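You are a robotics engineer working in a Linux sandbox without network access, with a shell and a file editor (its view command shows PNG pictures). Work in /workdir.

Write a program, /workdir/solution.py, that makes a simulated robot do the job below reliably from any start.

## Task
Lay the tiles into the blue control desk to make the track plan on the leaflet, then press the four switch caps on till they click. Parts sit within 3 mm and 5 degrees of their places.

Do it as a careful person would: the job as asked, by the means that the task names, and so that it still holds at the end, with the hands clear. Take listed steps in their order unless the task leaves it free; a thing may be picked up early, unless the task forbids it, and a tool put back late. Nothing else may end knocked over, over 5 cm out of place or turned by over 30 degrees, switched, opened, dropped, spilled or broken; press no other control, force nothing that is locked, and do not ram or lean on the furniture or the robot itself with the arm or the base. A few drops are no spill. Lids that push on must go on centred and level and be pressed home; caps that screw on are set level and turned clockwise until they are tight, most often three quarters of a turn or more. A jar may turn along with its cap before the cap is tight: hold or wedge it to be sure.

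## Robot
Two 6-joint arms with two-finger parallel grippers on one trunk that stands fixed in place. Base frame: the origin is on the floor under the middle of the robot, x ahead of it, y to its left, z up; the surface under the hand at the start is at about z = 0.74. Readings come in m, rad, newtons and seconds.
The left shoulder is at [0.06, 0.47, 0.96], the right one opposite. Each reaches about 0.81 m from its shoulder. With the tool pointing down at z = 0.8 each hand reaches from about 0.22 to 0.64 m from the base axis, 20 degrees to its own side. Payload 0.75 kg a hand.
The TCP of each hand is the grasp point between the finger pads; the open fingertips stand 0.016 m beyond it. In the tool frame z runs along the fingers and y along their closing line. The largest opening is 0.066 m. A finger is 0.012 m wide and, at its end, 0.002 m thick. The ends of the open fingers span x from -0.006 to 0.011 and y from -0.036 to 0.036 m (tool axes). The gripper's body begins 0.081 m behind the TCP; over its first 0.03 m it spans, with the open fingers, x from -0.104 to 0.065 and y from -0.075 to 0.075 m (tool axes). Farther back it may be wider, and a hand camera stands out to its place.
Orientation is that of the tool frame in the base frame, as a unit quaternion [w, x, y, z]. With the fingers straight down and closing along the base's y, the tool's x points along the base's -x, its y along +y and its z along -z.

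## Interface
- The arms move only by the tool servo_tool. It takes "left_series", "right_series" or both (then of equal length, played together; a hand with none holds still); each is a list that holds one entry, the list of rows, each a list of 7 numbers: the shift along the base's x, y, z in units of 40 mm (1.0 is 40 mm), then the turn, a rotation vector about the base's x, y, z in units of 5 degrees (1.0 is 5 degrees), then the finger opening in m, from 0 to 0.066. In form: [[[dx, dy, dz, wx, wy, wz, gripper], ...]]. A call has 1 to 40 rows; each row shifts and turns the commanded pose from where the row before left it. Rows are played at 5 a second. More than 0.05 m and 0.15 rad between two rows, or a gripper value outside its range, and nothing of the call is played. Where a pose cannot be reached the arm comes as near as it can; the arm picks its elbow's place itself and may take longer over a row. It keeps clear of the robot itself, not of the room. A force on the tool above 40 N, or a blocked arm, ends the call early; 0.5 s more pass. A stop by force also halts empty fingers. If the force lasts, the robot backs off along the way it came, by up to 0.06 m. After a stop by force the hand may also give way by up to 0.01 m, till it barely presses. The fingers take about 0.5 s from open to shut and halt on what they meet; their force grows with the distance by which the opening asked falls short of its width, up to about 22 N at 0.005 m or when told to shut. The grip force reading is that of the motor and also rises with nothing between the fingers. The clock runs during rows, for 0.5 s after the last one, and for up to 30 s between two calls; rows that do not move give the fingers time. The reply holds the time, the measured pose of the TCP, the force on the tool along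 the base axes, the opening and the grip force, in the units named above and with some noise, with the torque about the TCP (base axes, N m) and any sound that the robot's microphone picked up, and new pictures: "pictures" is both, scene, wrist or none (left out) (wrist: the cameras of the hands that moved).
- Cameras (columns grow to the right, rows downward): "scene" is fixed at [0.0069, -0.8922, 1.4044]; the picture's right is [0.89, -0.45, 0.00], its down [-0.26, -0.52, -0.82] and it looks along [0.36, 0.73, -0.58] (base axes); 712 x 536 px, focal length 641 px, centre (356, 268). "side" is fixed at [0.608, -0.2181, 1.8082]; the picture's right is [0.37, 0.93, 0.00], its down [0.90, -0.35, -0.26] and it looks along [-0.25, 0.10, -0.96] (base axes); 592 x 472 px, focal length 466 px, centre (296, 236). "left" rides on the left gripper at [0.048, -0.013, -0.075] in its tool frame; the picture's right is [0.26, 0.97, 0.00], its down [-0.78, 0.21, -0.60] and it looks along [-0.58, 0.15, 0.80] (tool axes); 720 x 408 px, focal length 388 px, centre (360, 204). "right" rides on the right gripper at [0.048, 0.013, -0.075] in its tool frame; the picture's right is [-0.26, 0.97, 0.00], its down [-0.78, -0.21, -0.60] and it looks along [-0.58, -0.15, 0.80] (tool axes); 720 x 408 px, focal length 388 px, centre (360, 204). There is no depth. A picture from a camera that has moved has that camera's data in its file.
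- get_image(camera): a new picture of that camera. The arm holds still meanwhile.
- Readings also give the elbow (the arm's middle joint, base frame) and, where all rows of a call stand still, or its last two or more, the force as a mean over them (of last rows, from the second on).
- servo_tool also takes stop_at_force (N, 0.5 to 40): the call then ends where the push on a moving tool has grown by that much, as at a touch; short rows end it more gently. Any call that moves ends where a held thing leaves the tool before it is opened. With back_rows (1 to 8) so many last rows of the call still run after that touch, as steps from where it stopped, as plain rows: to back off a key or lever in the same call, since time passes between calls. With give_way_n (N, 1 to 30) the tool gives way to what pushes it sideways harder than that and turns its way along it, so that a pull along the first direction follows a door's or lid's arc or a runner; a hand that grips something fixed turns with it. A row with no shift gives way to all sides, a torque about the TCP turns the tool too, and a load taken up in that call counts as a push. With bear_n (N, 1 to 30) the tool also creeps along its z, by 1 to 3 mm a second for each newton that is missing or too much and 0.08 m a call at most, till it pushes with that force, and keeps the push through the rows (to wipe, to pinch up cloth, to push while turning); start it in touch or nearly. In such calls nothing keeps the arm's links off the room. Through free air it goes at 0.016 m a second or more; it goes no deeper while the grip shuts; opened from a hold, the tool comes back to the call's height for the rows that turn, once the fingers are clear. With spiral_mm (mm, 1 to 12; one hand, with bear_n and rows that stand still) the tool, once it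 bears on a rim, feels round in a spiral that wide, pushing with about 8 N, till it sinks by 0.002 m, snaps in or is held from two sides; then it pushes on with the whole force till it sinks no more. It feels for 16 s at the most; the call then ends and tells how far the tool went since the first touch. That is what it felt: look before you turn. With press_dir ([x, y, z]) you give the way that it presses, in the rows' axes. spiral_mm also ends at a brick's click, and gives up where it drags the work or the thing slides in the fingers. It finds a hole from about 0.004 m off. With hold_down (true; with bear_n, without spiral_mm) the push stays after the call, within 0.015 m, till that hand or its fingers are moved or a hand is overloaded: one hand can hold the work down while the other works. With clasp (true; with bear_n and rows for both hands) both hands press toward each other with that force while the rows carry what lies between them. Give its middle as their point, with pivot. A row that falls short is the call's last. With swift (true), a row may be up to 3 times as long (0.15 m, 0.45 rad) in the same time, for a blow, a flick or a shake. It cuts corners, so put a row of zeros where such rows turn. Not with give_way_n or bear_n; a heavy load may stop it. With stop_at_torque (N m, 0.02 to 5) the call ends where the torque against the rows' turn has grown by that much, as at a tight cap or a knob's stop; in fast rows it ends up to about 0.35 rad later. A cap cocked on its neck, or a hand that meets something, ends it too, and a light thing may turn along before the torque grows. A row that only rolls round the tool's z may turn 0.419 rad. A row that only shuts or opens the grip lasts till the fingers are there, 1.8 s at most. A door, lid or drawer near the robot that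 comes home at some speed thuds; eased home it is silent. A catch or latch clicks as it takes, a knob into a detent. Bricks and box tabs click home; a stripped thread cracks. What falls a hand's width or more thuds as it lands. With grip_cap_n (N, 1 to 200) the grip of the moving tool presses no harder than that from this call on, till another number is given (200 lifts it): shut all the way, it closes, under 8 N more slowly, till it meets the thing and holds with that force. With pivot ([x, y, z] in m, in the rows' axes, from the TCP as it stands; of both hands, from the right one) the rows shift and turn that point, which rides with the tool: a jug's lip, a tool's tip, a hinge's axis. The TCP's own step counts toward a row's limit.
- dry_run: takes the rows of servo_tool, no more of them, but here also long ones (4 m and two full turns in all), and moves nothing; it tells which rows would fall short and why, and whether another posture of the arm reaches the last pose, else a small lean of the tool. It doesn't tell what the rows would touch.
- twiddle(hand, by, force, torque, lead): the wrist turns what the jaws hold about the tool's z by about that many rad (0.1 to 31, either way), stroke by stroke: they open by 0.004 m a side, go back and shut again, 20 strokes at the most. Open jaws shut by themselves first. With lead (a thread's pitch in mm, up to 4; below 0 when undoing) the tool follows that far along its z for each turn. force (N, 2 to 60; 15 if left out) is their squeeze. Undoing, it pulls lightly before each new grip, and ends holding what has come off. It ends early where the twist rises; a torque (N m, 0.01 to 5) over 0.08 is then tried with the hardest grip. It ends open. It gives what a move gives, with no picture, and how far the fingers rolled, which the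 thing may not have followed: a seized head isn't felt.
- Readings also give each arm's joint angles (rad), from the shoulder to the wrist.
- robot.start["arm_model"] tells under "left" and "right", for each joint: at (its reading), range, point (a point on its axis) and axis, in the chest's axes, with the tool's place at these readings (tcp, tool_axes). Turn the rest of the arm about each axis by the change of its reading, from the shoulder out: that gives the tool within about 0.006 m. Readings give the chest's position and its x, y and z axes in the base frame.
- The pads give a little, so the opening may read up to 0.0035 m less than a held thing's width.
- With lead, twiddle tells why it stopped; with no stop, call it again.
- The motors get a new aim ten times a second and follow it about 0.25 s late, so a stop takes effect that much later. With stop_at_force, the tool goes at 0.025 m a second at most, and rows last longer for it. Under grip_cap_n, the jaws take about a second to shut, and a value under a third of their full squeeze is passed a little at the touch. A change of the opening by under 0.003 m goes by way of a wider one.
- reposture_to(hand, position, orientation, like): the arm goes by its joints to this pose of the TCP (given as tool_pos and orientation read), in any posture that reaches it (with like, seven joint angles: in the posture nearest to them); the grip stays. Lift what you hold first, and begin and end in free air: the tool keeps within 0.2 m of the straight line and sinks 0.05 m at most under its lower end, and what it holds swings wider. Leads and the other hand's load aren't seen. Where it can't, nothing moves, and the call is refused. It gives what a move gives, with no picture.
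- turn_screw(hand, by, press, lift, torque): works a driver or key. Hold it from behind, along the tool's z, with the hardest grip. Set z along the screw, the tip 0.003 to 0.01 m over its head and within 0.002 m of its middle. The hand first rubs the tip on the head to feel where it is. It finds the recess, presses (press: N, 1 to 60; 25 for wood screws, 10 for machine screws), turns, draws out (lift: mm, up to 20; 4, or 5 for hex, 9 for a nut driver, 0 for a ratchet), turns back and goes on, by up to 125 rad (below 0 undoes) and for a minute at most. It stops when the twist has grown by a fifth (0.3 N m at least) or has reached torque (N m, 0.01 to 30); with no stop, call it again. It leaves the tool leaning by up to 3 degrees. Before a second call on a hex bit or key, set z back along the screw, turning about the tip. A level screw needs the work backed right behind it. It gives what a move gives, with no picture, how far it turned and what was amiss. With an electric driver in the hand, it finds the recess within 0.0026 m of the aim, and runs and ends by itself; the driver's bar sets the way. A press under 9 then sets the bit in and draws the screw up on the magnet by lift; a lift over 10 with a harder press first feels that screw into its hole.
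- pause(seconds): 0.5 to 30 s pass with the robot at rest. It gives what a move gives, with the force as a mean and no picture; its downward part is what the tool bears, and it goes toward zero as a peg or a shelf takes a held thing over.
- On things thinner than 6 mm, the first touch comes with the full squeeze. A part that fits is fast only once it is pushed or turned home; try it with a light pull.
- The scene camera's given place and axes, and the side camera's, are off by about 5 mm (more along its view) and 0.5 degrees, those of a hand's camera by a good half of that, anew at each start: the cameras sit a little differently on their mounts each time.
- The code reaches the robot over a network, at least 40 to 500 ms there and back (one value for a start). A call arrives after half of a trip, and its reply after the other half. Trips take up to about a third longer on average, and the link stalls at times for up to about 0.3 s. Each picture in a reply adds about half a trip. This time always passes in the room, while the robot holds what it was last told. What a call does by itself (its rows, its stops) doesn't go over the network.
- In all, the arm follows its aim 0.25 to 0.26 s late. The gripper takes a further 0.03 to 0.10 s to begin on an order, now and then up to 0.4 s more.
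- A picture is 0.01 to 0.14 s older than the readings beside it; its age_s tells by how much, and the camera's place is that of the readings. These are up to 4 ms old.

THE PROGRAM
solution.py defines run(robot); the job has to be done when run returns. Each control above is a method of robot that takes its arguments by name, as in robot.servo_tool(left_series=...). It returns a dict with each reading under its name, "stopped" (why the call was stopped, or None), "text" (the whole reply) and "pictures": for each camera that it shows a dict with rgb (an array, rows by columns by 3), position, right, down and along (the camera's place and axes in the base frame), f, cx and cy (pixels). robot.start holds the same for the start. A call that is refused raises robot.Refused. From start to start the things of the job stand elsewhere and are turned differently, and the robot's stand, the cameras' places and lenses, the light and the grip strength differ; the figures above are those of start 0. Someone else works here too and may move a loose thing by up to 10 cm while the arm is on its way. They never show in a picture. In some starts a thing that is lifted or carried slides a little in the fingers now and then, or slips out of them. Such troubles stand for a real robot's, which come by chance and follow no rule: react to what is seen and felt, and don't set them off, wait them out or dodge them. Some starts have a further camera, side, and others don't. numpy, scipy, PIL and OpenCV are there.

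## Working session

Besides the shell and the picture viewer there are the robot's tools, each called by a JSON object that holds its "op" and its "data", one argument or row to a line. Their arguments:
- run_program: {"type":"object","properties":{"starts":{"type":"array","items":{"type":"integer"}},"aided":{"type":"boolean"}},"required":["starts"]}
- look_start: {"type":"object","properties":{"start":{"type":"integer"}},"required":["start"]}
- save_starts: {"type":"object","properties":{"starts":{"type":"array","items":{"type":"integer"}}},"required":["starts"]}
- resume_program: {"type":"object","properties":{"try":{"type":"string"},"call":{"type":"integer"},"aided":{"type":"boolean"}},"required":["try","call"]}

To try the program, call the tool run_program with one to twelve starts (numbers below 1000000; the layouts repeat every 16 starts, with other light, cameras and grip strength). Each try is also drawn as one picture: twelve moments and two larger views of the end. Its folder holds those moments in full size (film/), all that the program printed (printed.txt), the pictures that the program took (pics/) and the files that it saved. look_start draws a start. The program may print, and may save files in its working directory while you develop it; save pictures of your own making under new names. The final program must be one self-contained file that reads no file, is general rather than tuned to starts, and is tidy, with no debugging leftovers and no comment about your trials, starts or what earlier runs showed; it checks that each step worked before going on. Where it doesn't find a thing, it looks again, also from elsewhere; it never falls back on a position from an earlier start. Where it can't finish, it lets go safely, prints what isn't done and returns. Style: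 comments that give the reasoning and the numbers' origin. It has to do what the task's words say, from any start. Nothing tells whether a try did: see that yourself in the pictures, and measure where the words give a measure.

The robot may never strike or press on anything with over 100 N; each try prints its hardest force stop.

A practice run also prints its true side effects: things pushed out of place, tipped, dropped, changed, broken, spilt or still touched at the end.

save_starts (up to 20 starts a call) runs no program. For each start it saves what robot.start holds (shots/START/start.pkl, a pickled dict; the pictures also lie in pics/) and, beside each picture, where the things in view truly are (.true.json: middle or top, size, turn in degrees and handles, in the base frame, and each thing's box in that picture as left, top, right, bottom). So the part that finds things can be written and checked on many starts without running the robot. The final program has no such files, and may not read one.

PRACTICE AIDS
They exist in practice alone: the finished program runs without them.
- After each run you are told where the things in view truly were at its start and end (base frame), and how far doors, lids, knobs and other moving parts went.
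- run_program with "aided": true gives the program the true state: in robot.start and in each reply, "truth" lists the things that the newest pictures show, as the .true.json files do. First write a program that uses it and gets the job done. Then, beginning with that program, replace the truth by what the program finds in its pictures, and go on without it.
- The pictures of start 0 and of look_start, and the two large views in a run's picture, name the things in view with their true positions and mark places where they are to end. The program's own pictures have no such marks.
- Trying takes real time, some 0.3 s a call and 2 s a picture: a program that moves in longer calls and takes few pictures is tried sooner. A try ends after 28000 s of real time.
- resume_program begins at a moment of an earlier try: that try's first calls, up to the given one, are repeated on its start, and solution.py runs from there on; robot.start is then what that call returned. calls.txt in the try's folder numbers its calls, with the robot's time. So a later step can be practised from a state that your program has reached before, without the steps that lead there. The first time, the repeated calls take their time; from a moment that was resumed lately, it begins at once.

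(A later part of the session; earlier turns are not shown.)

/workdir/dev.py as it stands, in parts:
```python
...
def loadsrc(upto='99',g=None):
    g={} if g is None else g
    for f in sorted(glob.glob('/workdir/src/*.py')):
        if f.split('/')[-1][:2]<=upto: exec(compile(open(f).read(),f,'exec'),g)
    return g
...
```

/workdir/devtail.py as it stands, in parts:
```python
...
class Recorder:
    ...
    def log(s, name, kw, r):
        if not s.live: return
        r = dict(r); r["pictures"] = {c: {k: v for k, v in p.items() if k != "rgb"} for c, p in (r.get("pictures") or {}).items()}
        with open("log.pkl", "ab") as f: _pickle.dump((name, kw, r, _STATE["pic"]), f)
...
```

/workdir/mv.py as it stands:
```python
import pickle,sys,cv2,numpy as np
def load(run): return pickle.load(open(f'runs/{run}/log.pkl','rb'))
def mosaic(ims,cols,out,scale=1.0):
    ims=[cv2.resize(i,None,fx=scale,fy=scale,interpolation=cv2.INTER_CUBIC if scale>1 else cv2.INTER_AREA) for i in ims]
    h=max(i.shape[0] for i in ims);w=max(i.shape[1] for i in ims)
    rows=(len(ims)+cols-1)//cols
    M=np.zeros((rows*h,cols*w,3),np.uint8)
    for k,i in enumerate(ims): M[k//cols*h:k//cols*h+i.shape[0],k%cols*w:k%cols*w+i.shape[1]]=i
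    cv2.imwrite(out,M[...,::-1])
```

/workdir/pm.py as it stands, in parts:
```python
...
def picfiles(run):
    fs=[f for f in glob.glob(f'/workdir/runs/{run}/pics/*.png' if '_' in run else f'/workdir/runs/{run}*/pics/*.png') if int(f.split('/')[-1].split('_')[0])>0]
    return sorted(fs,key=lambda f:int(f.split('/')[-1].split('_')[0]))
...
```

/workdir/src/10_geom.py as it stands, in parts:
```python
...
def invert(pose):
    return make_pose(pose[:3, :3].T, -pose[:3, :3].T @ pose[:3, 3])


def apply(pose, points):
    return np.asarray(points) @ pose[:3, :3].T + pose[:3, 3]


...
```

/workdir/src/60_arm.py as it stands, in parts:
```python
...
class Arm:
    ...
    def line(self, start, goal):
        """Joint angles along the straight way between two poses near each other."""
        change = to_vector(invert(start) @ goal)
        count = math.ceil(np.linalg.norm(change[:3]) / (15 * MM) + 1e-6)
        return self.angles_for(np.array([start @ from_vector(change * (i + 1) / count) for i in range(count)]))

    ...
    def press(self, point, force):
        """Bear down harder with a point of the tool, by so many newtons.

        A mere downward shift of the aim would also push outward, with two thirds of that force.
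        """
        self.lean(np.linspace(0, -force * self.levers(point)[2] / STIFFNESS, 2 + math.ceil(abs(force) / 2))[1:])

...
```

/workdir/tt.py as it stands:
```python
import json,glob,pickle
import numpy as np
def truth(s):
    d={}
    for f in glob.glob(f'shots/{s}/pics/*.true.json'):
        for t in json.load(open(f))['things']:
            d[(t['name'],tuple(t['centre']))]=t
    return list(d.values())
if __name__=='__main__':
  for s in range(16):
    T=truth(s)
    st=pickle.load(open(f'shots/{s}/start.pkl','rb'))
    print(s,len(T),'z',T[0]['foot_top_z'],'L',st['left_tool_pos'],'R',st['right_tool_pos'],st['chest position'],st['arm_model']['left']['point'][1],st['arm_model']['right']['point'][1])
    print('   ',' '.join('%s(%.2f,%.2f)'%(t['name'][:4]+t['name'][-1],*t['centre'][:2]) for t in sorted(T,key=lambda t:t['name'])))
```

```bash
cd /workdir && cat pm.py && grep -E "measure|desk" runs/011_start2/dbg.txt | cut -c1-200 | sed -n 1,90p && python3 pm.py 011_start2 p45 p46 p56 p57
```

```text
import sys,glob,cv2
from mv import mosaic
def picfiles(run):
    fs=[f for f in glob.glob(f'/workdir/runs/{run}/pics/*.png' if '_' in run else f'/workdir/runs/{run}*/pics/*.png') if int(f.split('/')[-1].split('_')[0])>0]
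    return sorted(fs,key=lambda f:int(f.split('/')[-1].split('_')[0]))
def pic(run,n):
    im=cv2.imread(picfiles(run)[int(n)-1])[...,::-1].copy(); cv2.putText(im,str(n),(5,20),0,0.7,(255,0,255),2); return im
if __name__=='__main__':
    run=sys.argv[1]; ns=sys.argv[2:]
    mosaic([pic(run,n) for n in ns],min(len(ns),2) if len(ns)<=6 else 3,'v/m.png',1.0 if len(ns)<=6 else 0.66)
c47 p21 138s   measure black cap 1.00 1.00 black cap [0.043, 0.157, 0.905] [ 0.3  2.1 -3.3] [0.  0.1 0. ]
c52 p22 144s   measure black cap 1.00 0.92 black cap [0.043, 0.157, 0.905] [0.1 0.1 0.9] [-0.  -0.2 -0. ]
c55 p23 150s   measure black cap 1.00 0.92 black cap [0.043, 0.157, 0.905] [-0.   0.1  0.2] [-0.1 -0.2  0. ]
c55 p23 150s   desk 1.00 407 [-0.5 -0.8 -0.8] [-0.2  0.1  0.2]
c64 p24 161s   measure black cap 1.00 0.92 black cap [0.043, 0.157, 0.905] [ 0.1  0.  -0.1] [-0.  -0.1  0. ]
c64 p24 161s   desk 0.99 411 [-0.5 -0.5 -0.9] [-0.3  0.1  0.1]
c74 p25 179s   measure black cap 1.00 0.94 black cap [0.043, 0.157, 0.905] [ 0.1  0.  -0. ] [-0. -0. -0.]
c74 p25 179s   desk 0.99 414 [ 1.  -2.2 -0.5] [-0.3  0.1  0.5]
c84 p26 197s   measure black cap 1.00 0.94 black cap [0.043, 0.157, 0.905] [-0.1  0.1  0. ] [-0.  -0.1 -0. ]
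c84 p26 197s   desk 0.99 411 [ 2.1 -3.2 -0.3] [-0.1  0.1  0.8]
c94 p27 215s   measure black cap 1.00 0.94 black cap [0.043, 0.157, 0.905] [-0.1  0.1  0.1] [-0.  -0.1 -0. ]
c94 p27 215s   desk 0.55 230 [ 2.4 -3.5  0.6] [-0.4  0.3  0.8]
c104 p28 233s   measure black cap 1.00 0.94 black cap [0.043, 0.157, 0.905] [ 0. -0. -0.] [ 0. -0.  0.]
c104 p28 233s   desk 0.49 203 [ 1.8 -2.7  1.6] [-0.7  0.6  0.1]
c114 p29 251s   measure black cap 1.00 0.94 black cap [0.043, 0.157, 0.905] [-0. -0. -0.] [ 0.1 -0.1 -0. ]
c114 p29 251s   desk 0.99 415 [ 3.1 -4.1 -0.5] [-0.1  0.1  1.1]
c122 p30 266s   measure black cap 1.00 0.97 black cap [0.043, 0.157, 0.905] [-0.1  0.1  0. ] [ 0.1 -0.2 -0. ]
c126 p31 271s   desk 0.99 743 [ 2.6 -4.  -0.3] [-0.1  0.1  1. ]
c126 p31 271s   measure black cap 1.00 1.00 black cap [0.043, 0.157, 0.905] [0.4 0.1 0.3] [ 0.1 -0.   0. ]
c128 p32 276s   measure black cap 1.00 1.00 black cap [0.043, 0.157, 0.905] [-0.5  2.7 -2. ] [0. 0. 0.]
c133 p33 281s   measure black cap 1.00 1.00 black cap [0.043, 0.157, 0.905] [-0.8  0.4  0.4] [ 0.  -0.1  0. ]
c136 p34 287s   measure black cap 1.00 0.97 black cap [0.043, 0.157, 0.905] [ 0.1 -0.   0. ] [ 0.   0.1 -0. ]
c136 p34 287s   desk 1.00 344 [ 2.6 -3.5 -0.7] [-0.2  0.1  1.1]
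c145 p35 298s   measure black cap 1.00 0.97 black cap [0.043, 0.157, 0.905] [-0.   0.1  0.1] [-0.1  0.   0. ]
c145 p35 298s   desk 1.00 349 [ 2.2 -3.4 -0.4] [-0.2  0.1  0.9]
c155 p36 316s   measure black cap 1.00 1.00 black cap [0.043, 0.157, 0.905] [-0.1  0.1  0.2] [-0.1 -0.  -0. ]
c155 p36 316s   desk 1.00 351 [ 2.1 -2.9 -0.4] [-0.1  0.1  0.7]
c165 p37 335s   measure black cap 1.00 1.00 black cap [0.043, 0.157, 0.905] [0.  0.1 0. ] [ 0.  0. -0.]
c165 p37 335s   desk 0.20 69 [ 1.2 -0.2  2.2] [ 0.1 -0.2  0.3]
c175 p38 352s   measure black cap 1.00 1.00 black cap [0.043, 0.157, 0.905] [-1.5  0.3  1.7] [-0.2 -1.1 -0. ]
c175 p38 352s   desk 0.19 64 [ 1.7 -0.   2. ] [ 0.1 -0.1  0.3]
c185 p39 371s   measure black cap 1.00 1.00 black cap [0.043, 0.157, 0.905] [-0.3  0.1  0.5] [-0.1 -0.9 -0. ]
c185 p39 371s   desk 0.20 68 [ 1.7 -0.5  1.8] [ 0.1 -0.3  0.4]
c195 p40 389s   measure black cap 1.00 1.00 black cap [0.043, 0.157, 0.905] [-0.8  0.   0.5] [-0.2 -0.8 -0. ]
c195 p40 389s   desk 0.21 72 [ 1.9 -0.1  2. ] [ 0.1 -0.1  0.3]
c203 p41 405s   measure black cap 1.00 1.00 black cap [0.043, 0.157, 0.905] [ 0.3 -0.2 -1.2] [-0.9 -7.5 -0. ]
c207 p42 409s   desk 0.55 296 [ 2.2 -3.6  1.6] [ 0.4 -0.4  0.5]
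c207 p42 409s   measure black cap 0.28 1.00 None [0.043, 0.157, 0.905] [-2.2 -1.4 -0.9] [1.2 0.5 0.7]
c210 p43 422s   measure black cap 1.00 1.00 black cap [0.043, 0.157, 0.905] [-1.4  0.7  1.9] [0. 0. 0.]
c216 p44 429s   measure black cap 1.00 1.00 black cap [0.043, 0.157, 0.905] [0.9 0.2 0.8] [ 0.  0. -0.]
c219 p45 435s   measure black cap 1.00 1.00 black cap [0.043, 0.157, 0.905] [-0. -0.  0.] [-0. -0. -0.]
c219 p45 435s   desk 0.27 126 [4.9 2.4 0.4] [0.1 0.3 0.3]
c229 p46 453s   measure black cap 1.00 1.00 black cap [0.043, 0.157, 0.905] [-0.1  0.1  0.1] [-0.1 -0.   0. ]
c229 p46 453s   desk 0.06 27 [-0.   1.7 -1.3] [ 0.1 -0.   0.4]
c239 p47 471s   measure black cap 1.00 1.00 black cap [0.043, 0.157, 0.905] [0. 0. 0.] [-0.1 -0.   0. ]
c239 p47 471s   desk 0.06 29 [-0.   2.3 -0.2] [0.  0.1 0.4]
c249 p48 489s   measure black cap 1.00 1.00 black cap [0.043, 0.157, 0.905] [ 0. -0.  0.] [-0.1 -0.   0. ]
c249 p48 489s   desk 0.06 28 [-0.   2.4 -0.5] [0.1 0.1 0.4]
c259 p49 507s   measure black cap 1.00 1.00 black cap [0.043, 0.157, 0.905] [-0.   0.  -0.1] [-0.1  0.   0. ]
c259 p49 507s   desk 0.06 30 [ 0.3  1.9 -1.2] [0.1 0.  0.4]
c269 p50 525s   measure black cap 1.00 1.00 black cap [0.043, 0.157, 0.905] [0. 0. 0.] [-0.1  0.  -0. ]
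c269 p50 525s   desk 0.06 26 [-0.8  2.2 -0.2] [0.  0.2 0.3]
c279 p51 543s   measure black cap 1.00 1.00 black cap [0.043, 0.157, 0.905] [0.2 0.4 0.3] [-0.2  0.1 -0. ]
c279 p51 543s   desk 0.30 140 [5.  2.5 0.3] [-0.1  0.2  0.3]
c287 p52 558s   measure black cap 1.00 1.00 black cap [0.043, 0.157, 0.905] [0.  0.  0.1] [-2.4  0.8 -0. ]
c291 p53 563s   desk 0.33 249 [5.  0.7 0.4] [-0.2  0.5  0.3]
c291 p53 563s   measure black cap 0.53 1.00 None [0.043, 0.157, 0.905] [-2.7  1.2 -3. ] [-0.2 -1.3 -0.5]
c293 p54 567s   measure green cap 1.00 1.00 green cap [0.043, 0.157, 0.905] [-0.2 -0.5  0.1] [-0.  0. -0.]
c300 p55 575s   measure green cap 1.00 0.97 green cap [0.043, 0.157, 0.905] [ 0.8 -0.5  1.8] [0.  0.1 0. ]
c303 p56 581s   measure green cap 1.00 0.97 green cap [0.043, 0.157, 0.905] [-0.  -0.   0.2] [-0. -0. -0.]
c303 p56 581s   desk 0.38 185 [5.1 2.  0.2] [-0.2  0.3  0.3]
c313 p57 599s   measure green cap 1.00 0.94 green cap [0.043, 0.157, 0.905] [-0.8  0.  -0.6] [ 0.  -0.5 -0. ]
c313 p57 599s   desk 0.35 167 [5.1 2.3 0.4] [-0.2  0.4  0.3]
c323 p58 618s   measure green cap 1.00 0.94 green cap [0.043, 0.157, 0.905] [-0. -0. -0.] [ 0.  -0.5 -0. ]
c323 p58 618s   desk 0.36 170 [ 5.2  2.  -0. ] [-0.1  0.4  0.4]
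c333 p59 636s   measure green cap 1.00 0.94 green cap [0.043, 0.157, 0.905] [ 0.  -0.   0.1] [ 0.  -0.5 -0. ]
c333 p59 636s   desk 0.36 176 [5.2 1.8 0.2] [-0.2  0.4  0.3]
c343 p60 654s   measure green cap 1.00 0.94 green cap [0.043, 0.157, 0.905] [-0.1 -0.  -0. ] [ 0.  -0.5  0. ]
c343 p60 654s   desk 0.37 180 [ 5.3  1.6 -0. ] [-0.2  0.5  0.3]
c353 p61 672s   measure green cap 1.00 0.94 green cap [0.043, 0.157, 0.905] [-0. -0. -0.] [ 0.  -0.4 -0. ]
c353 p61 672s   desk 0.38 185 [5.5 2.2 0.3] [-0.4  0.5  0.3]
c363 p62 691s   measure green cap 1.00 0.94 green cap [0.043, 0.157, 0.905] [ 0.  -0.   0.1] [ 0.1 -0.4 -0. ]
c363 p62 691s   desk 0.37 181 [5.3 2.  0.1] [-0.2  0.4  0.3]
c371 p63 706s   measure green cap 1.00 0.92 green cap [0.043, 0.157, 0.905] [ 0.  -0.   0.5] [ 0.5 -3.2  0. ]
c375 p64 711s   desk 0.38 298 [5.4 2.2 0.1] [-0.3  0.4  0.4]
c375 p64 711s   measure green cap 0.47 1.00 None [0.043, 0.157, 0.905] [ 0.8  3.6 -3.7] [-2.   2.5  4. ]Traceback (most recent call last):
  File "/workdir/pm.py", line 10, in <module>
    mosaic([pic(run,n) for n in ns],min(len(ns),2) if len(ns)<=6 else 3,'v/m.png',1.0 if len(ns)<=6 else 0.66)
            ~~~^^^^^^^
  File "/workdir/pm.py", line 7, in pic
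    im=cv2.imread(picfiles(run)[int(n)-1])[...,::-1].copy(); cv2.putText(im,str(n),(5,20),0,0.7,(255,0,255),2); return im
                                ~~~^^^
ValueError: invalid literal for int() with base 10: 'p45'
```

```bash
cd /workdir
python3 - <<'E'
import pickle
for s in (1,2,4,6):
    f=open(f'runs/011_start{s}/hand.pkl','rb'); L=[]
    try:
        while True: L.append(pickle.load(f))
    except EOFError: pass
    print(s,[(l[0],l[4]) for l in L])
E
python3 pm.py 011_start6 38 39 40 41 42 43
```

```text
1 [(60, 0.066), (61, 0.066), (62, 0.066), (63, 0.066), (64, 0.03), (65, 0.03), (66, 0.066), (67, 0.066)]
2 [(65, 0.066), (66, 0.066), (67, 0.066), (68, 0.066), (69, 0.03), (70, 0.03), (71, 0.066), (72, 0.066)]
4 [(42, 0.066), (43, 0.066), (44, 0.066), (45, 0.066), (46, 0.03), (47, 0.03), (48, 0.066), (49, 0.066)]
6 [(38, 0.066), (39, 0.066), (40, 0.066), (41, 0.066), (42, 0.03), (43, 0.03), (44, 0.066), (45, 0.066)]
```

View /workdir/v/m.png

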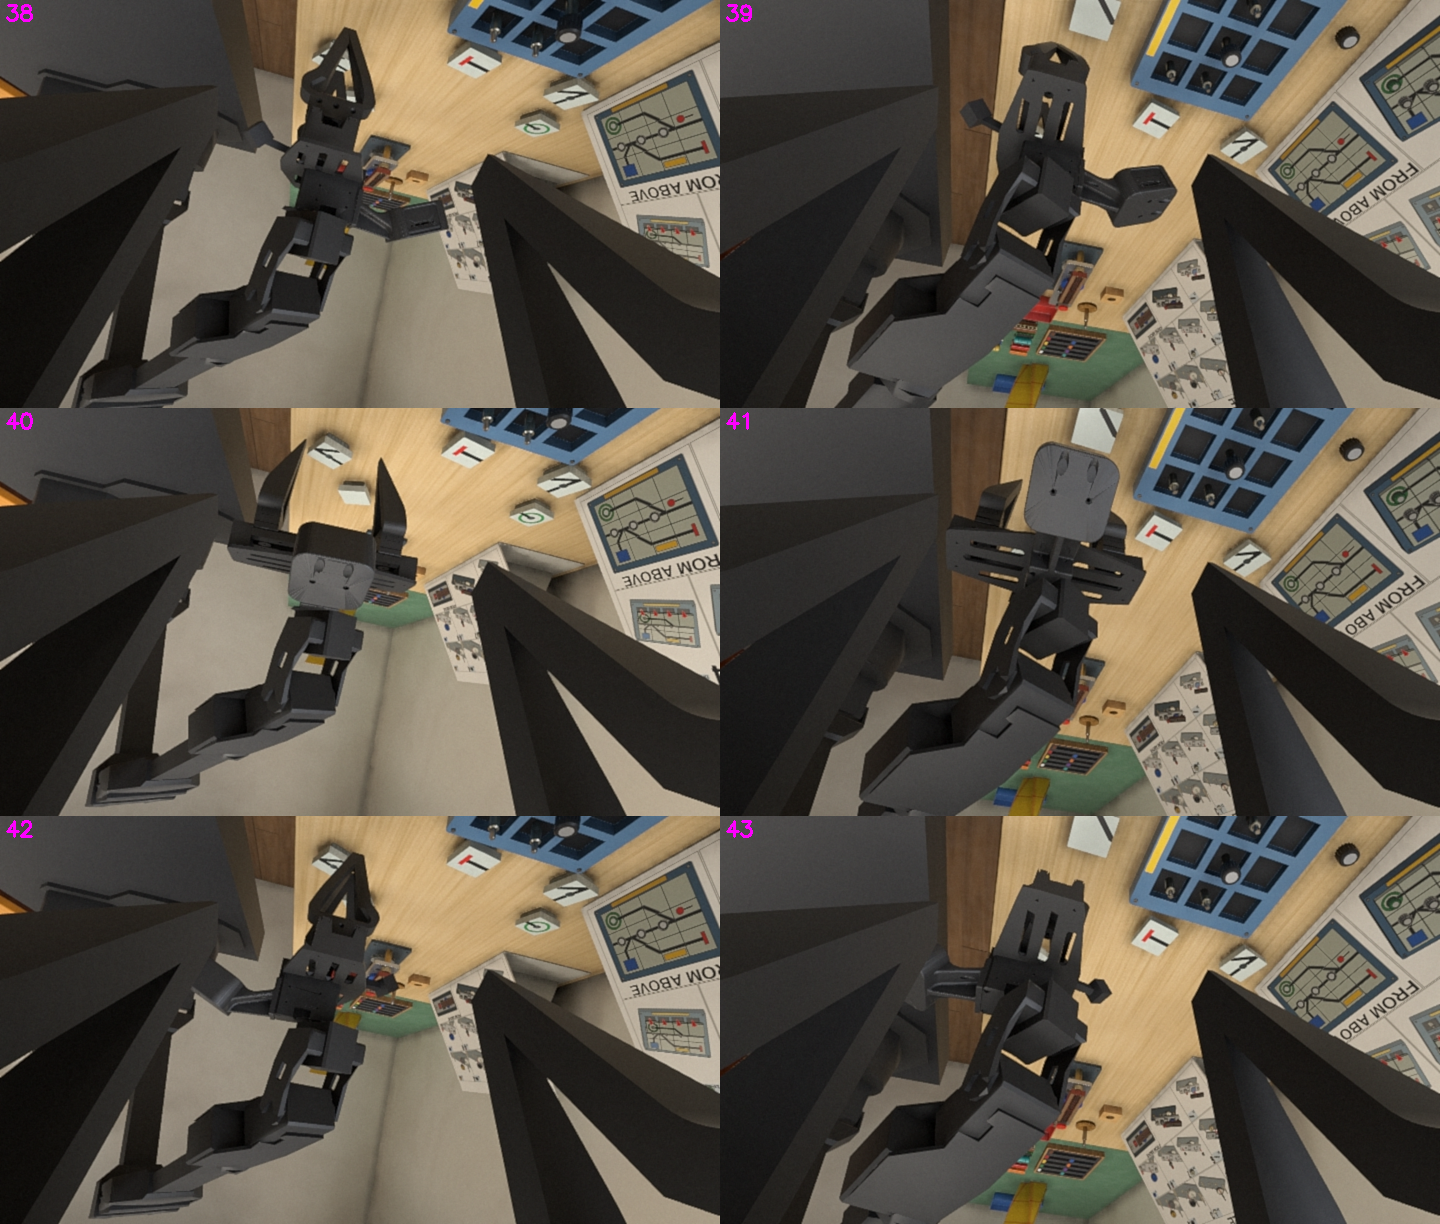

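```bash
cd /workdir && cat dev.py && cat > t19.py <<'E'
import pickle,numpy as np,cv2
from pm import picfiles
from dev import loadsrc
g=loadsrc(); globals().update(g)
def recs(s):
    f=open(f'runs/011_start{s}/hand.pkl','rb'); L=[]
    try:
        while True: L.append(pickle.load(f))
    except EOFError: pass
    return L
def rect(s,i,plane,off=0):
    p,cam,tool,f,w=recs(s)[i]
    im=cv2.imread(picfiles(f'011_start{s}')[p-1]); im=np.uint8(255*(im/255.)**0.6)
    a,z=np.meshgrid(np.arange(-140,100,1/3.),np.arange(-240,30,1/3.))
    P=np.dstack([a,a*0+off,z] if plane=='y' else [a*0+off,a+20,z])/1000
    c=apply(invert(cam)@tool,P); px=(c[...,:2]/c[...,2:]*f+(359.5,203.5)).astype(np.float32)
    o=cv2.remap(im,px,None,cv2.INTER_CUBIC)
    for v in range(-140,100,20):
        cv2.line(o,((v+140)*3,0),((v+140)*3,810),(0,255,255),1); cv2.putText(o,str(v+(20 if plane=='x' else 0)),((v+140)*3+2,12),0,0.4,(255,0,0),1)
    for v in range(-240,30,20):
        cv2.line(o,(0,(v+240)*3),(720,(v+240)*3),(0,255,255),1); cv2.putText(o,str(v),(2,(v+240)*3-2),0,0.4,(255,0,0),1)
    print(s,i,(invert(tool)@cam)[:3,3]*1000)
    return o
if __name__=='__main__':
    cv2.imwrite('v/m.png',np.hstack([rect(6,0,'y'),rect(6,4,'y')]))
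    cv2.imwrite('v/m2.png',np.hstack([rect(6,2,'x'),rect(6,6,'x')]))
E
python3 t19.py
```

```text
import glob,pickle,json,time
def loadsrc(upto='99',g=None):
    g={} if g is None else g
    for f in sorted(glob.glob('/workdir/src/*.py')):
        if f.split('/')[-1][:2]<=upto: exec(compile(open(f).read(),f,'exec'),g)
    return g
from mv import *
from tt import truth
np.set_printoptions(precision=2,suppress=True,linewidth=200)
def dots(im,pts,col=(0,255,0),s=1):
    for u in pts:
        x,y=int(round((u[0]+.5)*s-.5)),int(round((u[1]+.5)*s-.5))
        if 0<=x<im.shape[1] and 0<=y<im.shape[0]: im[y:y+(s>1)+1,x:x+(s>1)+1]=col
    return im
6 0 [   6.32  311.58 -175.07]
6 4 [ -15.24 -309.69 -180.32]
6 2 [-314.52   17.52 -176.12]
6 6 [ 317.21   -2.92 -170.4 ]
```

View /workdir/v/m.png

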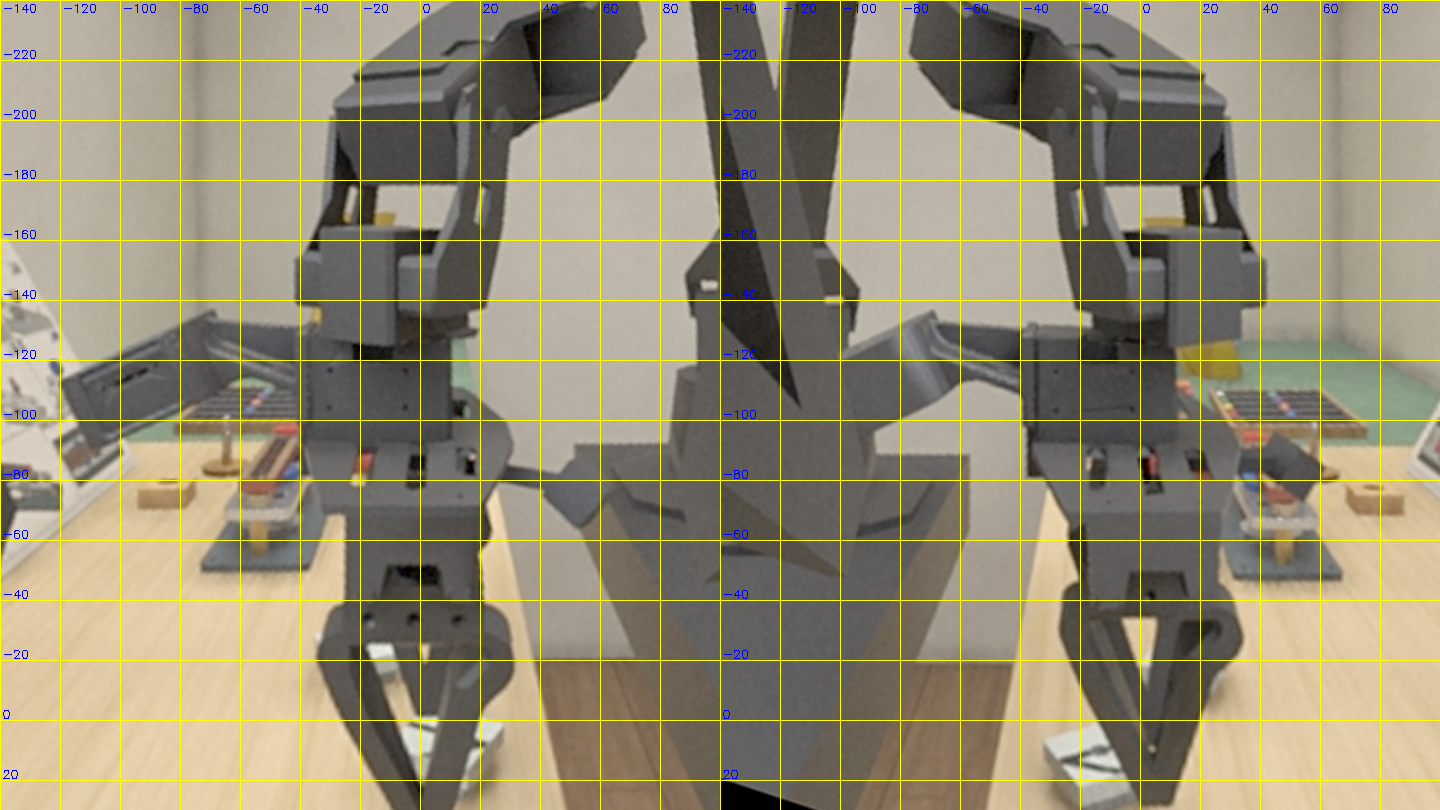

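View /workdir/v/m2.png

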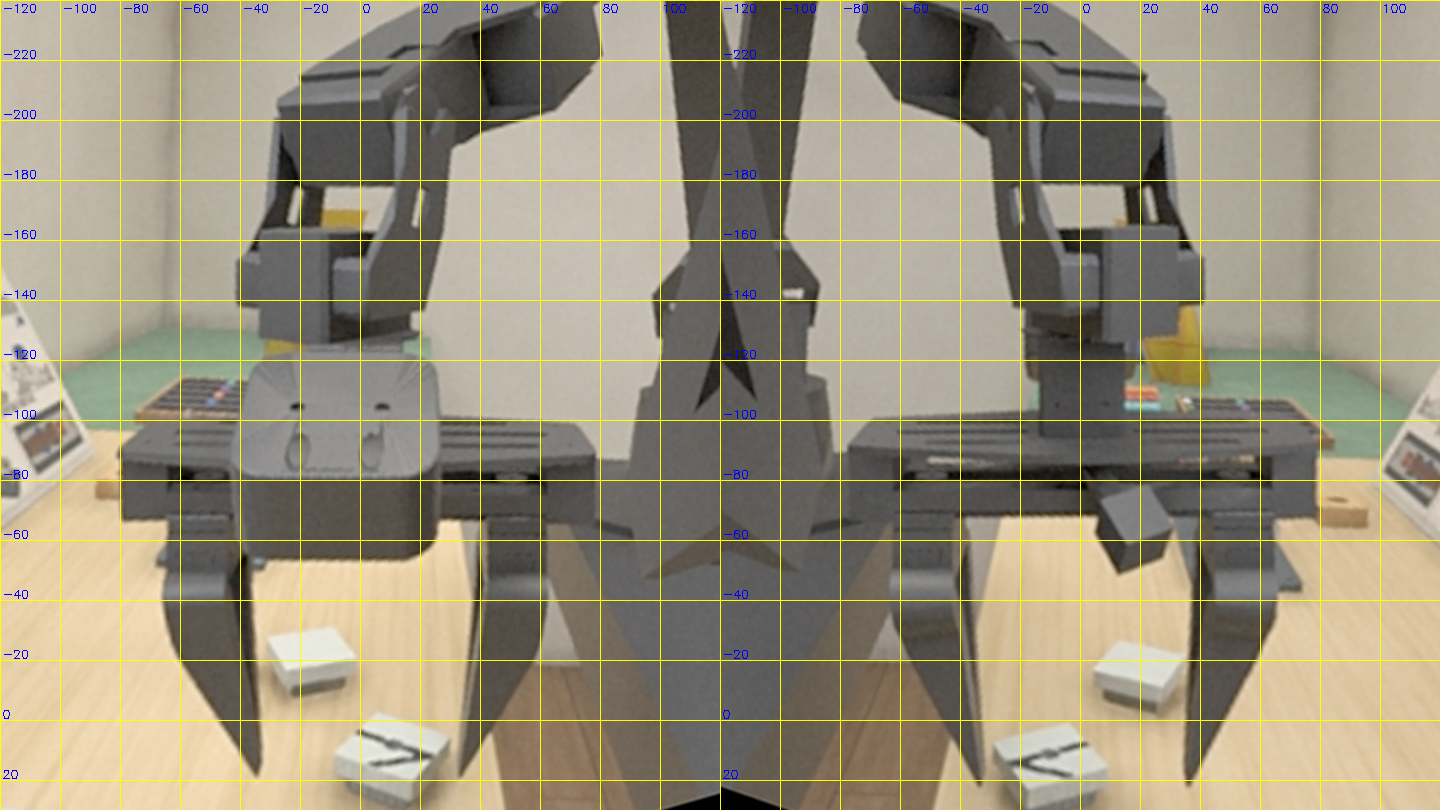

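```bash
cd /workdir && cat rp.py mv.py tt.py t11.py; python3 - <<'E'
import pickle
def recs(r):
    f=open(f'runs/{r}/log.pkl','rb'); L=[]
    try:
        while True: L.append(pickle.load(f))
    except EOFError: pass
    return L
L=recs('011_start6')
seen={}
for l in L:
    for t in l[2].get('truth') or []:
        seen[t['name'] if 'name' in t else str(t)[:20]]=t
for k,v in seen.items(): print(v)
E
grep -E "measure|desk|sunk" runs/009_start1/dbg.txt | cut -c1-170 | head -40
```

```text
"""replay(run) -> (globals of that run's solution, list of views with .tool,.p,.c; job)"""
from dev import *
import os
from pm import picfiles
def calls(run):
    f=open(glob.glob(f'/workdir/runs/{run}/log.pkl')[0],'rb');o=[]
    while True:
        try:o.append(pickle.load(f))
        except EOFError:return o
class End(BaseException): pass
class Replay:
    class Refused(Exception): pass
    def __init__(s,run,upto):
        s.C=calls(run);s.i=0;s.files=picfiles(run+'/');s.upto=upto
        s.start=s.C[0][2]
        for c,p in s.start['pictures'].items(): p['rgb']=cv2.imread(f'/workdir/runs/{run}/pics/000_{c}.png')[...,::-1].copy()
    def __getattr__(s,name):
        def call(**kw):
            s.i+=1
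            if s.i>=min(len(s.C),s.upto+1): raise End()
            n,k,r,p=s.C[s.i]; assert n==name and k.keys()==kw.keys(),(s.i,n,name,k.keys(),kw.keys())
            r=dict(r); r['pictures']={c:dict(pp,rgb=cv2.imread(s.files[p-1])[...,::-1].copy()) for c,pp in r['pictures'].items()}
            return r
        return call
def replay(run,upto=10**9,patch=None):
    g={}; exec(compile(open(f'/workdir/runs/{run}/solution.py').read(),'sol','exec'),g)
    g['_STATE']['file']='/tmp/dbg_replay.txt'; open('/tmp/dbg_replay.txt','w')
    jobs=[]; J=g['Job'].__init__
    def init(s,*a): jobs.append(s); J(s,*a)
    g['Job'].__init__=init
    if patch: patch(g)
    try: g['main'](g['Recorder'](Replay(run,upto)))
    except End: pass
    return g,jobs[0]
import pickle,sys,cv2,numpy as np
def load(run): return pickle.load(open(f'runs/{run}/log.pkl','rb'))
def mosaic(ims,cols,out,scale=1.0):
    ims=[cv2.resize(i,None,fx=scale,fy=scale,interpolation=cv2.INTER_CUBIC if scale>1 else cv2.INTER_AREA) for i in ims]
    h=max(i.shape[0] for i in ims);w=max(i.shape[1] for i in ims)
    rows=(len(ims)+cols-1)//cols
    M=np.zeros((rows*h,cols*w,3),np.uint8)
    for k,i in enumerate(ims): M[k//cols*h:k//cols*h+i.shape[0],k%cols*w:k%cols*w+i.shape[1]]=i
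    cv2.imwrite(out,M[...,::-1])
import json,glob,pickle
import numpy as np
def truth(s):
    d={}
    for f in glob.glob(f'shots/{s}/pics/*.true.json'):
        for t in json.load(open(f))['things']:
            d[(t['name'],tuple(t['centre']))]=t
    return list(d.values())
if __name__=='__main__':
  for s in range(16):
    T=truth(s)
    st=pickle.load(open(f'shots/{s}/start.pkl','rb'))
    print(s,len(T),'z',T[0]['foot_top_z'],'L',st['left_tool_pos'],'R',st['right_tool_pos'],st['chest position'],st['arm_model']['left']['point'][1],st['arm_model']['right']['point'][1])
    print('   ',' '.join('%s(%.2f,%.2f)'%(t['name'][:4]+t['name'][-1],*t['centre'][:2]) for t in sorted(T,key=lambda t:t['name'])))
from dev import *
exec(open('solution.py').read());_STATE['file']='/tmp/plan.txt'
np.set_printoptions(precision=2)
DD=pickle.load(open('v/desks.pkl','rb'));DD[12][0,3]=.432
class R: pass
for s in range(16):
    r=R();r.start=pickle.load(open(f'shots/{s}/start.pkl','rb'));job=Job(r);sc=job.scene
    sc.calibration.expect_desk(level_pose(*DD[s][:3,3],-90*DEG))
    sc.loose=[Part(t['name'].replace(' tile','').replace('switch ',''),level_pose(*t['centre'][:2],t['foot_top_z'][1],t['yaw']*DEG)) for t in truth(s)]
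    tools = np.array([gazing_at(sc.desk[:3, 3], distance, yaw * DEG, tilt * DEG) for distance in (0.24,.3, 0.36) for yaw in range(0, 360, 20) for tilt in range(-20,51,10)])
    print(s,[int(((arm.strain(tools) < 0.3) & (clearance(sc.desk, tools) > 0.06) & (tools[:, 2, 3] > CRUISE_Z)).sum()) for arm in sc.arms])
    for part in sc.loose:
        grips,tilted=grips_of(part.kind);tools=like_poses(part.kind,part.pose)[:,None]@grips
        fr=job.finger_room(tools,reach_opening(part.kind),but=part)
        c=np.array([np.maximum(a.strain(tools),a.strain(at_cruise(tools)))+tilted+np.maximum(1-fr/.004,0)*8 for a in sc.arms])
        a,l,g=np.unravel_index(c.argmin(),c.shape)
        if c.min()>1.5: print('  ',part.kind,part.pose[:2,3],apply(invert(sc.desk),part.pose[:3,3])[:2],'yaw %.0f'%(wrap(yaw_of(part.pose)/DEG,90)),'%.1f'%c.min(),sc.arms[a].hand,'tilt %.0f'%(TILTS[g%len(TILTS)]/DEG),sc.arms[a].angles_for(tools[l,g]),'clear %.0f finger %.0f'%(clearance(sc.desk,tools[l,g])*1000,fr[l,g]*1000))
{'name': 'buffer stop tile', 'centre': [0.447, -0.209, 0.751], 'size': [0.045, 0.045, 0.022], 'yaw': 167.0, 'tilt': 0, 'foot_top_z': [0.74, 0.762]}
{'name': 'platform tile', 'centre': [0.544, 0.099, 0.751], 'size': [0.045, 0.045, 0.022], 'yaw': -20.0, 'tilt': 0, 'foot_top_z': [0.74, 0.762]}
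{'name': 'curve tile', 'centre': [0.486, 0.182, 0.751], 'size': [0.045, 0.045, 0.022], 'yaw': -90.0, 'tilt': 0, 'foot_top_z': [0.74, 0.762]}
{'name': 'engine shed tile', 'centre': [0.315, 0.194, 0.751], 'size': [0.045, 0.045, 0.022], 'yaw': 120.0, 'tilt': 0, 'foot_top_z': [0.74, 0.762]}
{'name': 'signal tile', 'centre': [0.306, 0.016, 0.751], 'size': [0.045, 0.045, 0.022], 'yaw': -165.0, 'tilt': 0, 'foot_top_z': [0.74, 0.762]}
{'name': 'points tile', 'centre': [0.582, 0.239, 0.751], 'size': [0.045, 0.045, 0.022], 'yaw': 176.0, 'tilt': 0, 'foot_top_z': [0.74, 0.762]}
{'name': 'mirrored points tile', 'centre': [0.288, -0.298, 0.751], 'size': [0.045, 0.045, 0.022], 'yaw': -27.0, 'tilt': 0, 'foot_top_z': [0.74, 0.762]}
{'name': 'blank tile', 'centre': [0.342, -0.402, 0.751], 'size': [0.045, 0.045, 0.022], 'yaw': -66.0, 'tilt': 0, 'foot_top_z': [0.74, 0.762]}
{'name': 'straight tile', 'centre': [0.441, 0.268, 0.751], 'size': [0.045, 0.045, 0.022], 'yaw': -1.0, 'tilt': 0, 'foot_top_z': [0.74, 0.762]}
{'name': 'turntable tile', 'centre': [0.605, -0.314, 0.751], 'size': [0.045, 0.045, 0.022], 'yaw': -18.0, 'tilt': 0, 'foot_top_z': [0.74, 0.762]}
{'name': 'black switch cap', 'centre': [0.605, -0.046, 0.748], 'size': [0.02, 0.02, 0.016], 'yaw': 7.0, 'tilt': 0, 'foot_top_z': [0.74, 0.756]}
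{'name': 'green switch cap', 'centre': [0.446, 0.089, 0.748], 'size': [0.02, 0.02, 0.016], 'yaw': 156.0, 'tilt': 0, 'foot_top_z': [0.74, 0.756]}
c58 p25 200s   measure buffer stop 0.99 1.00 buffer stop [0.043, 0.163, 0.906] [-0.6  1.4  1.2] [0.4 0.2 0.3]
c64 p26 208s   measure buffer stop 0.89 0.86 buffer stop [0.068, 0.146, 0.906] [-0.8 -0.1  0.6] [0.3 0.3 0.5]
c67 p27 216s   measure buffer stop 0.82 0.87 buffer stop [0.082, 0.155, 0.925] [-0.1  0.   0.2] [ 0.5 -0.2  0. ]
c67 p27 216s   desk 1.00 96 [-0.5 -0.1  0.1] [-0.2  0.   0.1]
c77 p27 228s   sunk: rise 0.0 left 1.0 [-0.  -0.4  1. ] [0.6 0.5 0.3]
c81 p28 233s   desk 1.00 187 [ 0.3 -0.   0. ] [-0.2 -0.   0.1]
c81 p28 233s   measure buffer stop 0.98 1.00 buffer stop [0.05, 0.161, 0.926] [-0.  -0.2  0.9] [0.3 0.  0. ]
c84 p29 243s   measure platform 0.99 1.00 platform [0.052, 0.182, 0.966] [-0.7 -0.3  0.5] [ 0.5 -0.2 -0.2]
c89 p30 250s   measure platform 0.95 0.89 platform [0.062, 0.18, 0.965] [ 0.2 -0.1  0.4] [-0.3  0.4 -0.1]
c92 p31 260s   measure platform 0.94 0.89 platform [0.073, 0.172, 0.954] [-0.1  0.  -0. ] [-0.4  0.2 -0. ]
c92 p31 260s   desk 1.00 393 [-0.1 -0.1 -0.3] [0. 0. 0.]
c102 p31 273s   sunk: rise 0.0 left 1.0 [0.1 0.3 1. ] [ 0.3 -0.5 -0. ]
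c106 p32 278s   desk 1.00 514 [ 0.2 -0.2  0.1] [-0.1 -0.1  0. ]
c106 p32 278s   measure platform 0.98 1.00 platform [0.058, 0.169, 0.951] [0.2 0.3 0.7] [ 0.2  0.2 -0. ]
c109 p33 287s   measure curve 0.95 1.00 curve [0.027, 0.152, 0.899] [-0.2 -1.   0.3] [-0.1  0.1  0.2]
c114 p34 295s   measure curve 0.97 0.84 curve [0.051, 0.167, 0.905] [0.1 0.1 0.1] [-0.2  0.1 -0.2]
c117 p35 301s   measure curve 0.78 0.83 curve [0.055, 0.139, 0.915] [-0.1  0.1 -0.3] [ 0.4 -0.1 -0.2]
c117 p35 301s   desk 1.00 197 [-0.1 -0.3 -0.6] [-0.1  0.1  0.1]
c123 p35 309s   sunk: rise 0.0 left 9.5 [0.1 0.7 9.5] [ 0.9 -0.3  0.3]
c126 p36 313s   measure curve 0.75 0.84 curve [0.054, 0.133, 0.909] [ 0.1 -0.1  0.4] [2.4 0.5 0.2]
c126 p36 313s   desk 1.00 189 [ 0.1 -0.5 -0.1] [-0.2  0.   0.1]
c134 p36 323s   sunk: rise 0.0 left 0.5 [-0.1  0.3  0.5] [ 0.3 -0.3  0.1]
c138 p37 328s   desk 1.00 339 [-0.  -0.4 -0.1] [-0.1  0.1  0.1]
c138 p37 328s   measure curve 1.00 1.00 curve [0.03, 0.152, 0.92] [-0.3 -0.5  0.8] [-0.3 -0.   0.1]
c140 p38 334s   measure signal 0.97 1.00 signal [0.04, 0.147, 0.927] [-1.1  0.5  1.6] [0.1 0.2 0.1]
c145 p39 341s   measure signal 0.94 0.89 signal [0.068, 0.15, 0.93] [-0.1 -0.2 -0.6] [-0.2 -0.2  0. ]
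c148 p40 347s   measure signal 0.87 0.89 signal [0.068, 0.151, 0.929] [-0.7  0.1  0.5] [ 0.5 -2.1  0.4]
c148 p40 347s   desk 0.98 399 [-0.6 -0.5 -0.1] [-0.1  0.2  0.2]
c154 p40 355s   sunk: rise 7.5 left 0.5 [-0.2 -0.   8. ] [ 0.2  0.3 -0.2]
c158 p41 360s   desk 0.98 586 [-0.6 -0.5  0.3] [-0.3  0.1  0.1]
c158 p41 360s   measure signal 0.97 1.00 signal [0.047, 0.153, 0.922] [0.1 0.1 0.8] [ 0.2 -0.4  0. ]
c160 p42 366s   measure points 0.86 1.00 points [0.061, 0.176, 0.897] [-0.7 -0.8  0.7] [-0.5  0.1  0.1]
c165 p43 373s   measure points 0.88 0.87 points [0.08, 0.173, 0.905] [ 0.1 -1.  -0.7] [-0.3 -0.  -0.6]
c168 p44 379s   measure points 0.79 0.87 points [0.067, 0.167, 0.921] [ 0.  -0.   0.1] [ 0.2 -0.1 -0. ]
c168 p44 379s   desk 0.99 248 [-0.  -0.1  0.1] [-0.1  0.1  0. ]
c178 p44 392s   sunk: rise 6.5 left 0.4 [-0.1 -0.5  6.9] [0.1 0.7 0.3]
c182 p45 397s   desk 1.00 325 [-0.   0.   0.1] [-0.1  0.   0.1]
c182 p45 397s   measure points 0.87 1.00 points [0.096, 0.171, 0.922] [-0.  -0.   0.6] [0.  0.2 0.2]
c185 p46 410s   measure points 0.86 1.00 points [0.057, 0.163, 0.957] [0.  0.3 1.2] [-0.4  0.1  0.1]
c190 p47 416s   measure points 0.86 0.87 points [0.069, 0.158, 0.962] [ 0.6  0.1 -0.5] [-0.2  0.1 -0.4]
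```

```bash
cd /workdir && python3 - <<'E'
import pickle,glob
def recs(r):
    f=open(f'runs/{r}/log.pkl','rb'); L=[]
    try:
        while True: L.append(pickle.load(f))
    except EOFError: pass
    return L
for r in ('009_start1','009_start2','009_start3','010_start1','011_start1','011_start4'):
    try: L=recs(r)
    except Exception as e: print(r,e); continue
    seen={}
    for l in L:
        for t in l[2].get('truth') or []:
            if t['foot_top_z'][0]>0.741 or not ('tile' in t['name'] or 'cap' in t['name']): seen[t['name']]=t
    print(r)
    for k,v in seen.items(): print('  ',v)
E
```

```text
009_start1 [Errno 2] No such file or directory: 'runs/009_start1/log.pkl'
009_start2 [Errno 2] No such file or directory: 'runs/009_start2/log.pkl'
009_start3 [Errno 2] No such file or directory: 'runs/009_start3/log.pkl'
010_start1
   {'name': 'black switch cap', 'centre': [0.385, -0.083, 0.785], 'size': [0.02, 0.02, 0.016], 'yaw': -50.0, 'tilt': 0, 'foot_top_z': [0.777, 0.793]}
011_start1
   {'name': 'black switch cap', 'centre': [0.378, -0.089, 0.786], 'size': [0.02, 0.02, 0.016], 'yaw': -54.0, 'tilt': 0, 'foot_top_z': [0.778, 0.794]}
   {'name': 'green switch cap', 'centre': [0.342, -0.172, 0.774], 'size': [0.02, 0.02, 0.016], 'yaw': -45.0, 'tilt': 81, 'foot_top_z': [0.762, 0.786]}
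011_start4
   {'name': 'black switch cap', 'centre': [0.391, -0.026, 0.773], 'size': [0.02, 0.02, 0.016], 'yaw': 126.0, 'tilt': 68, 'foot_top_z': [0.757, 0.789]}
   {'name': 'green switch cap', 'centre': [0.345, -0.12, 0.774], 'size': [0.02, 0.02, 0.016], 'yaw': 130.0, 'tilt': 81, 'foot_top_z': [0.762, 0.786]}
```

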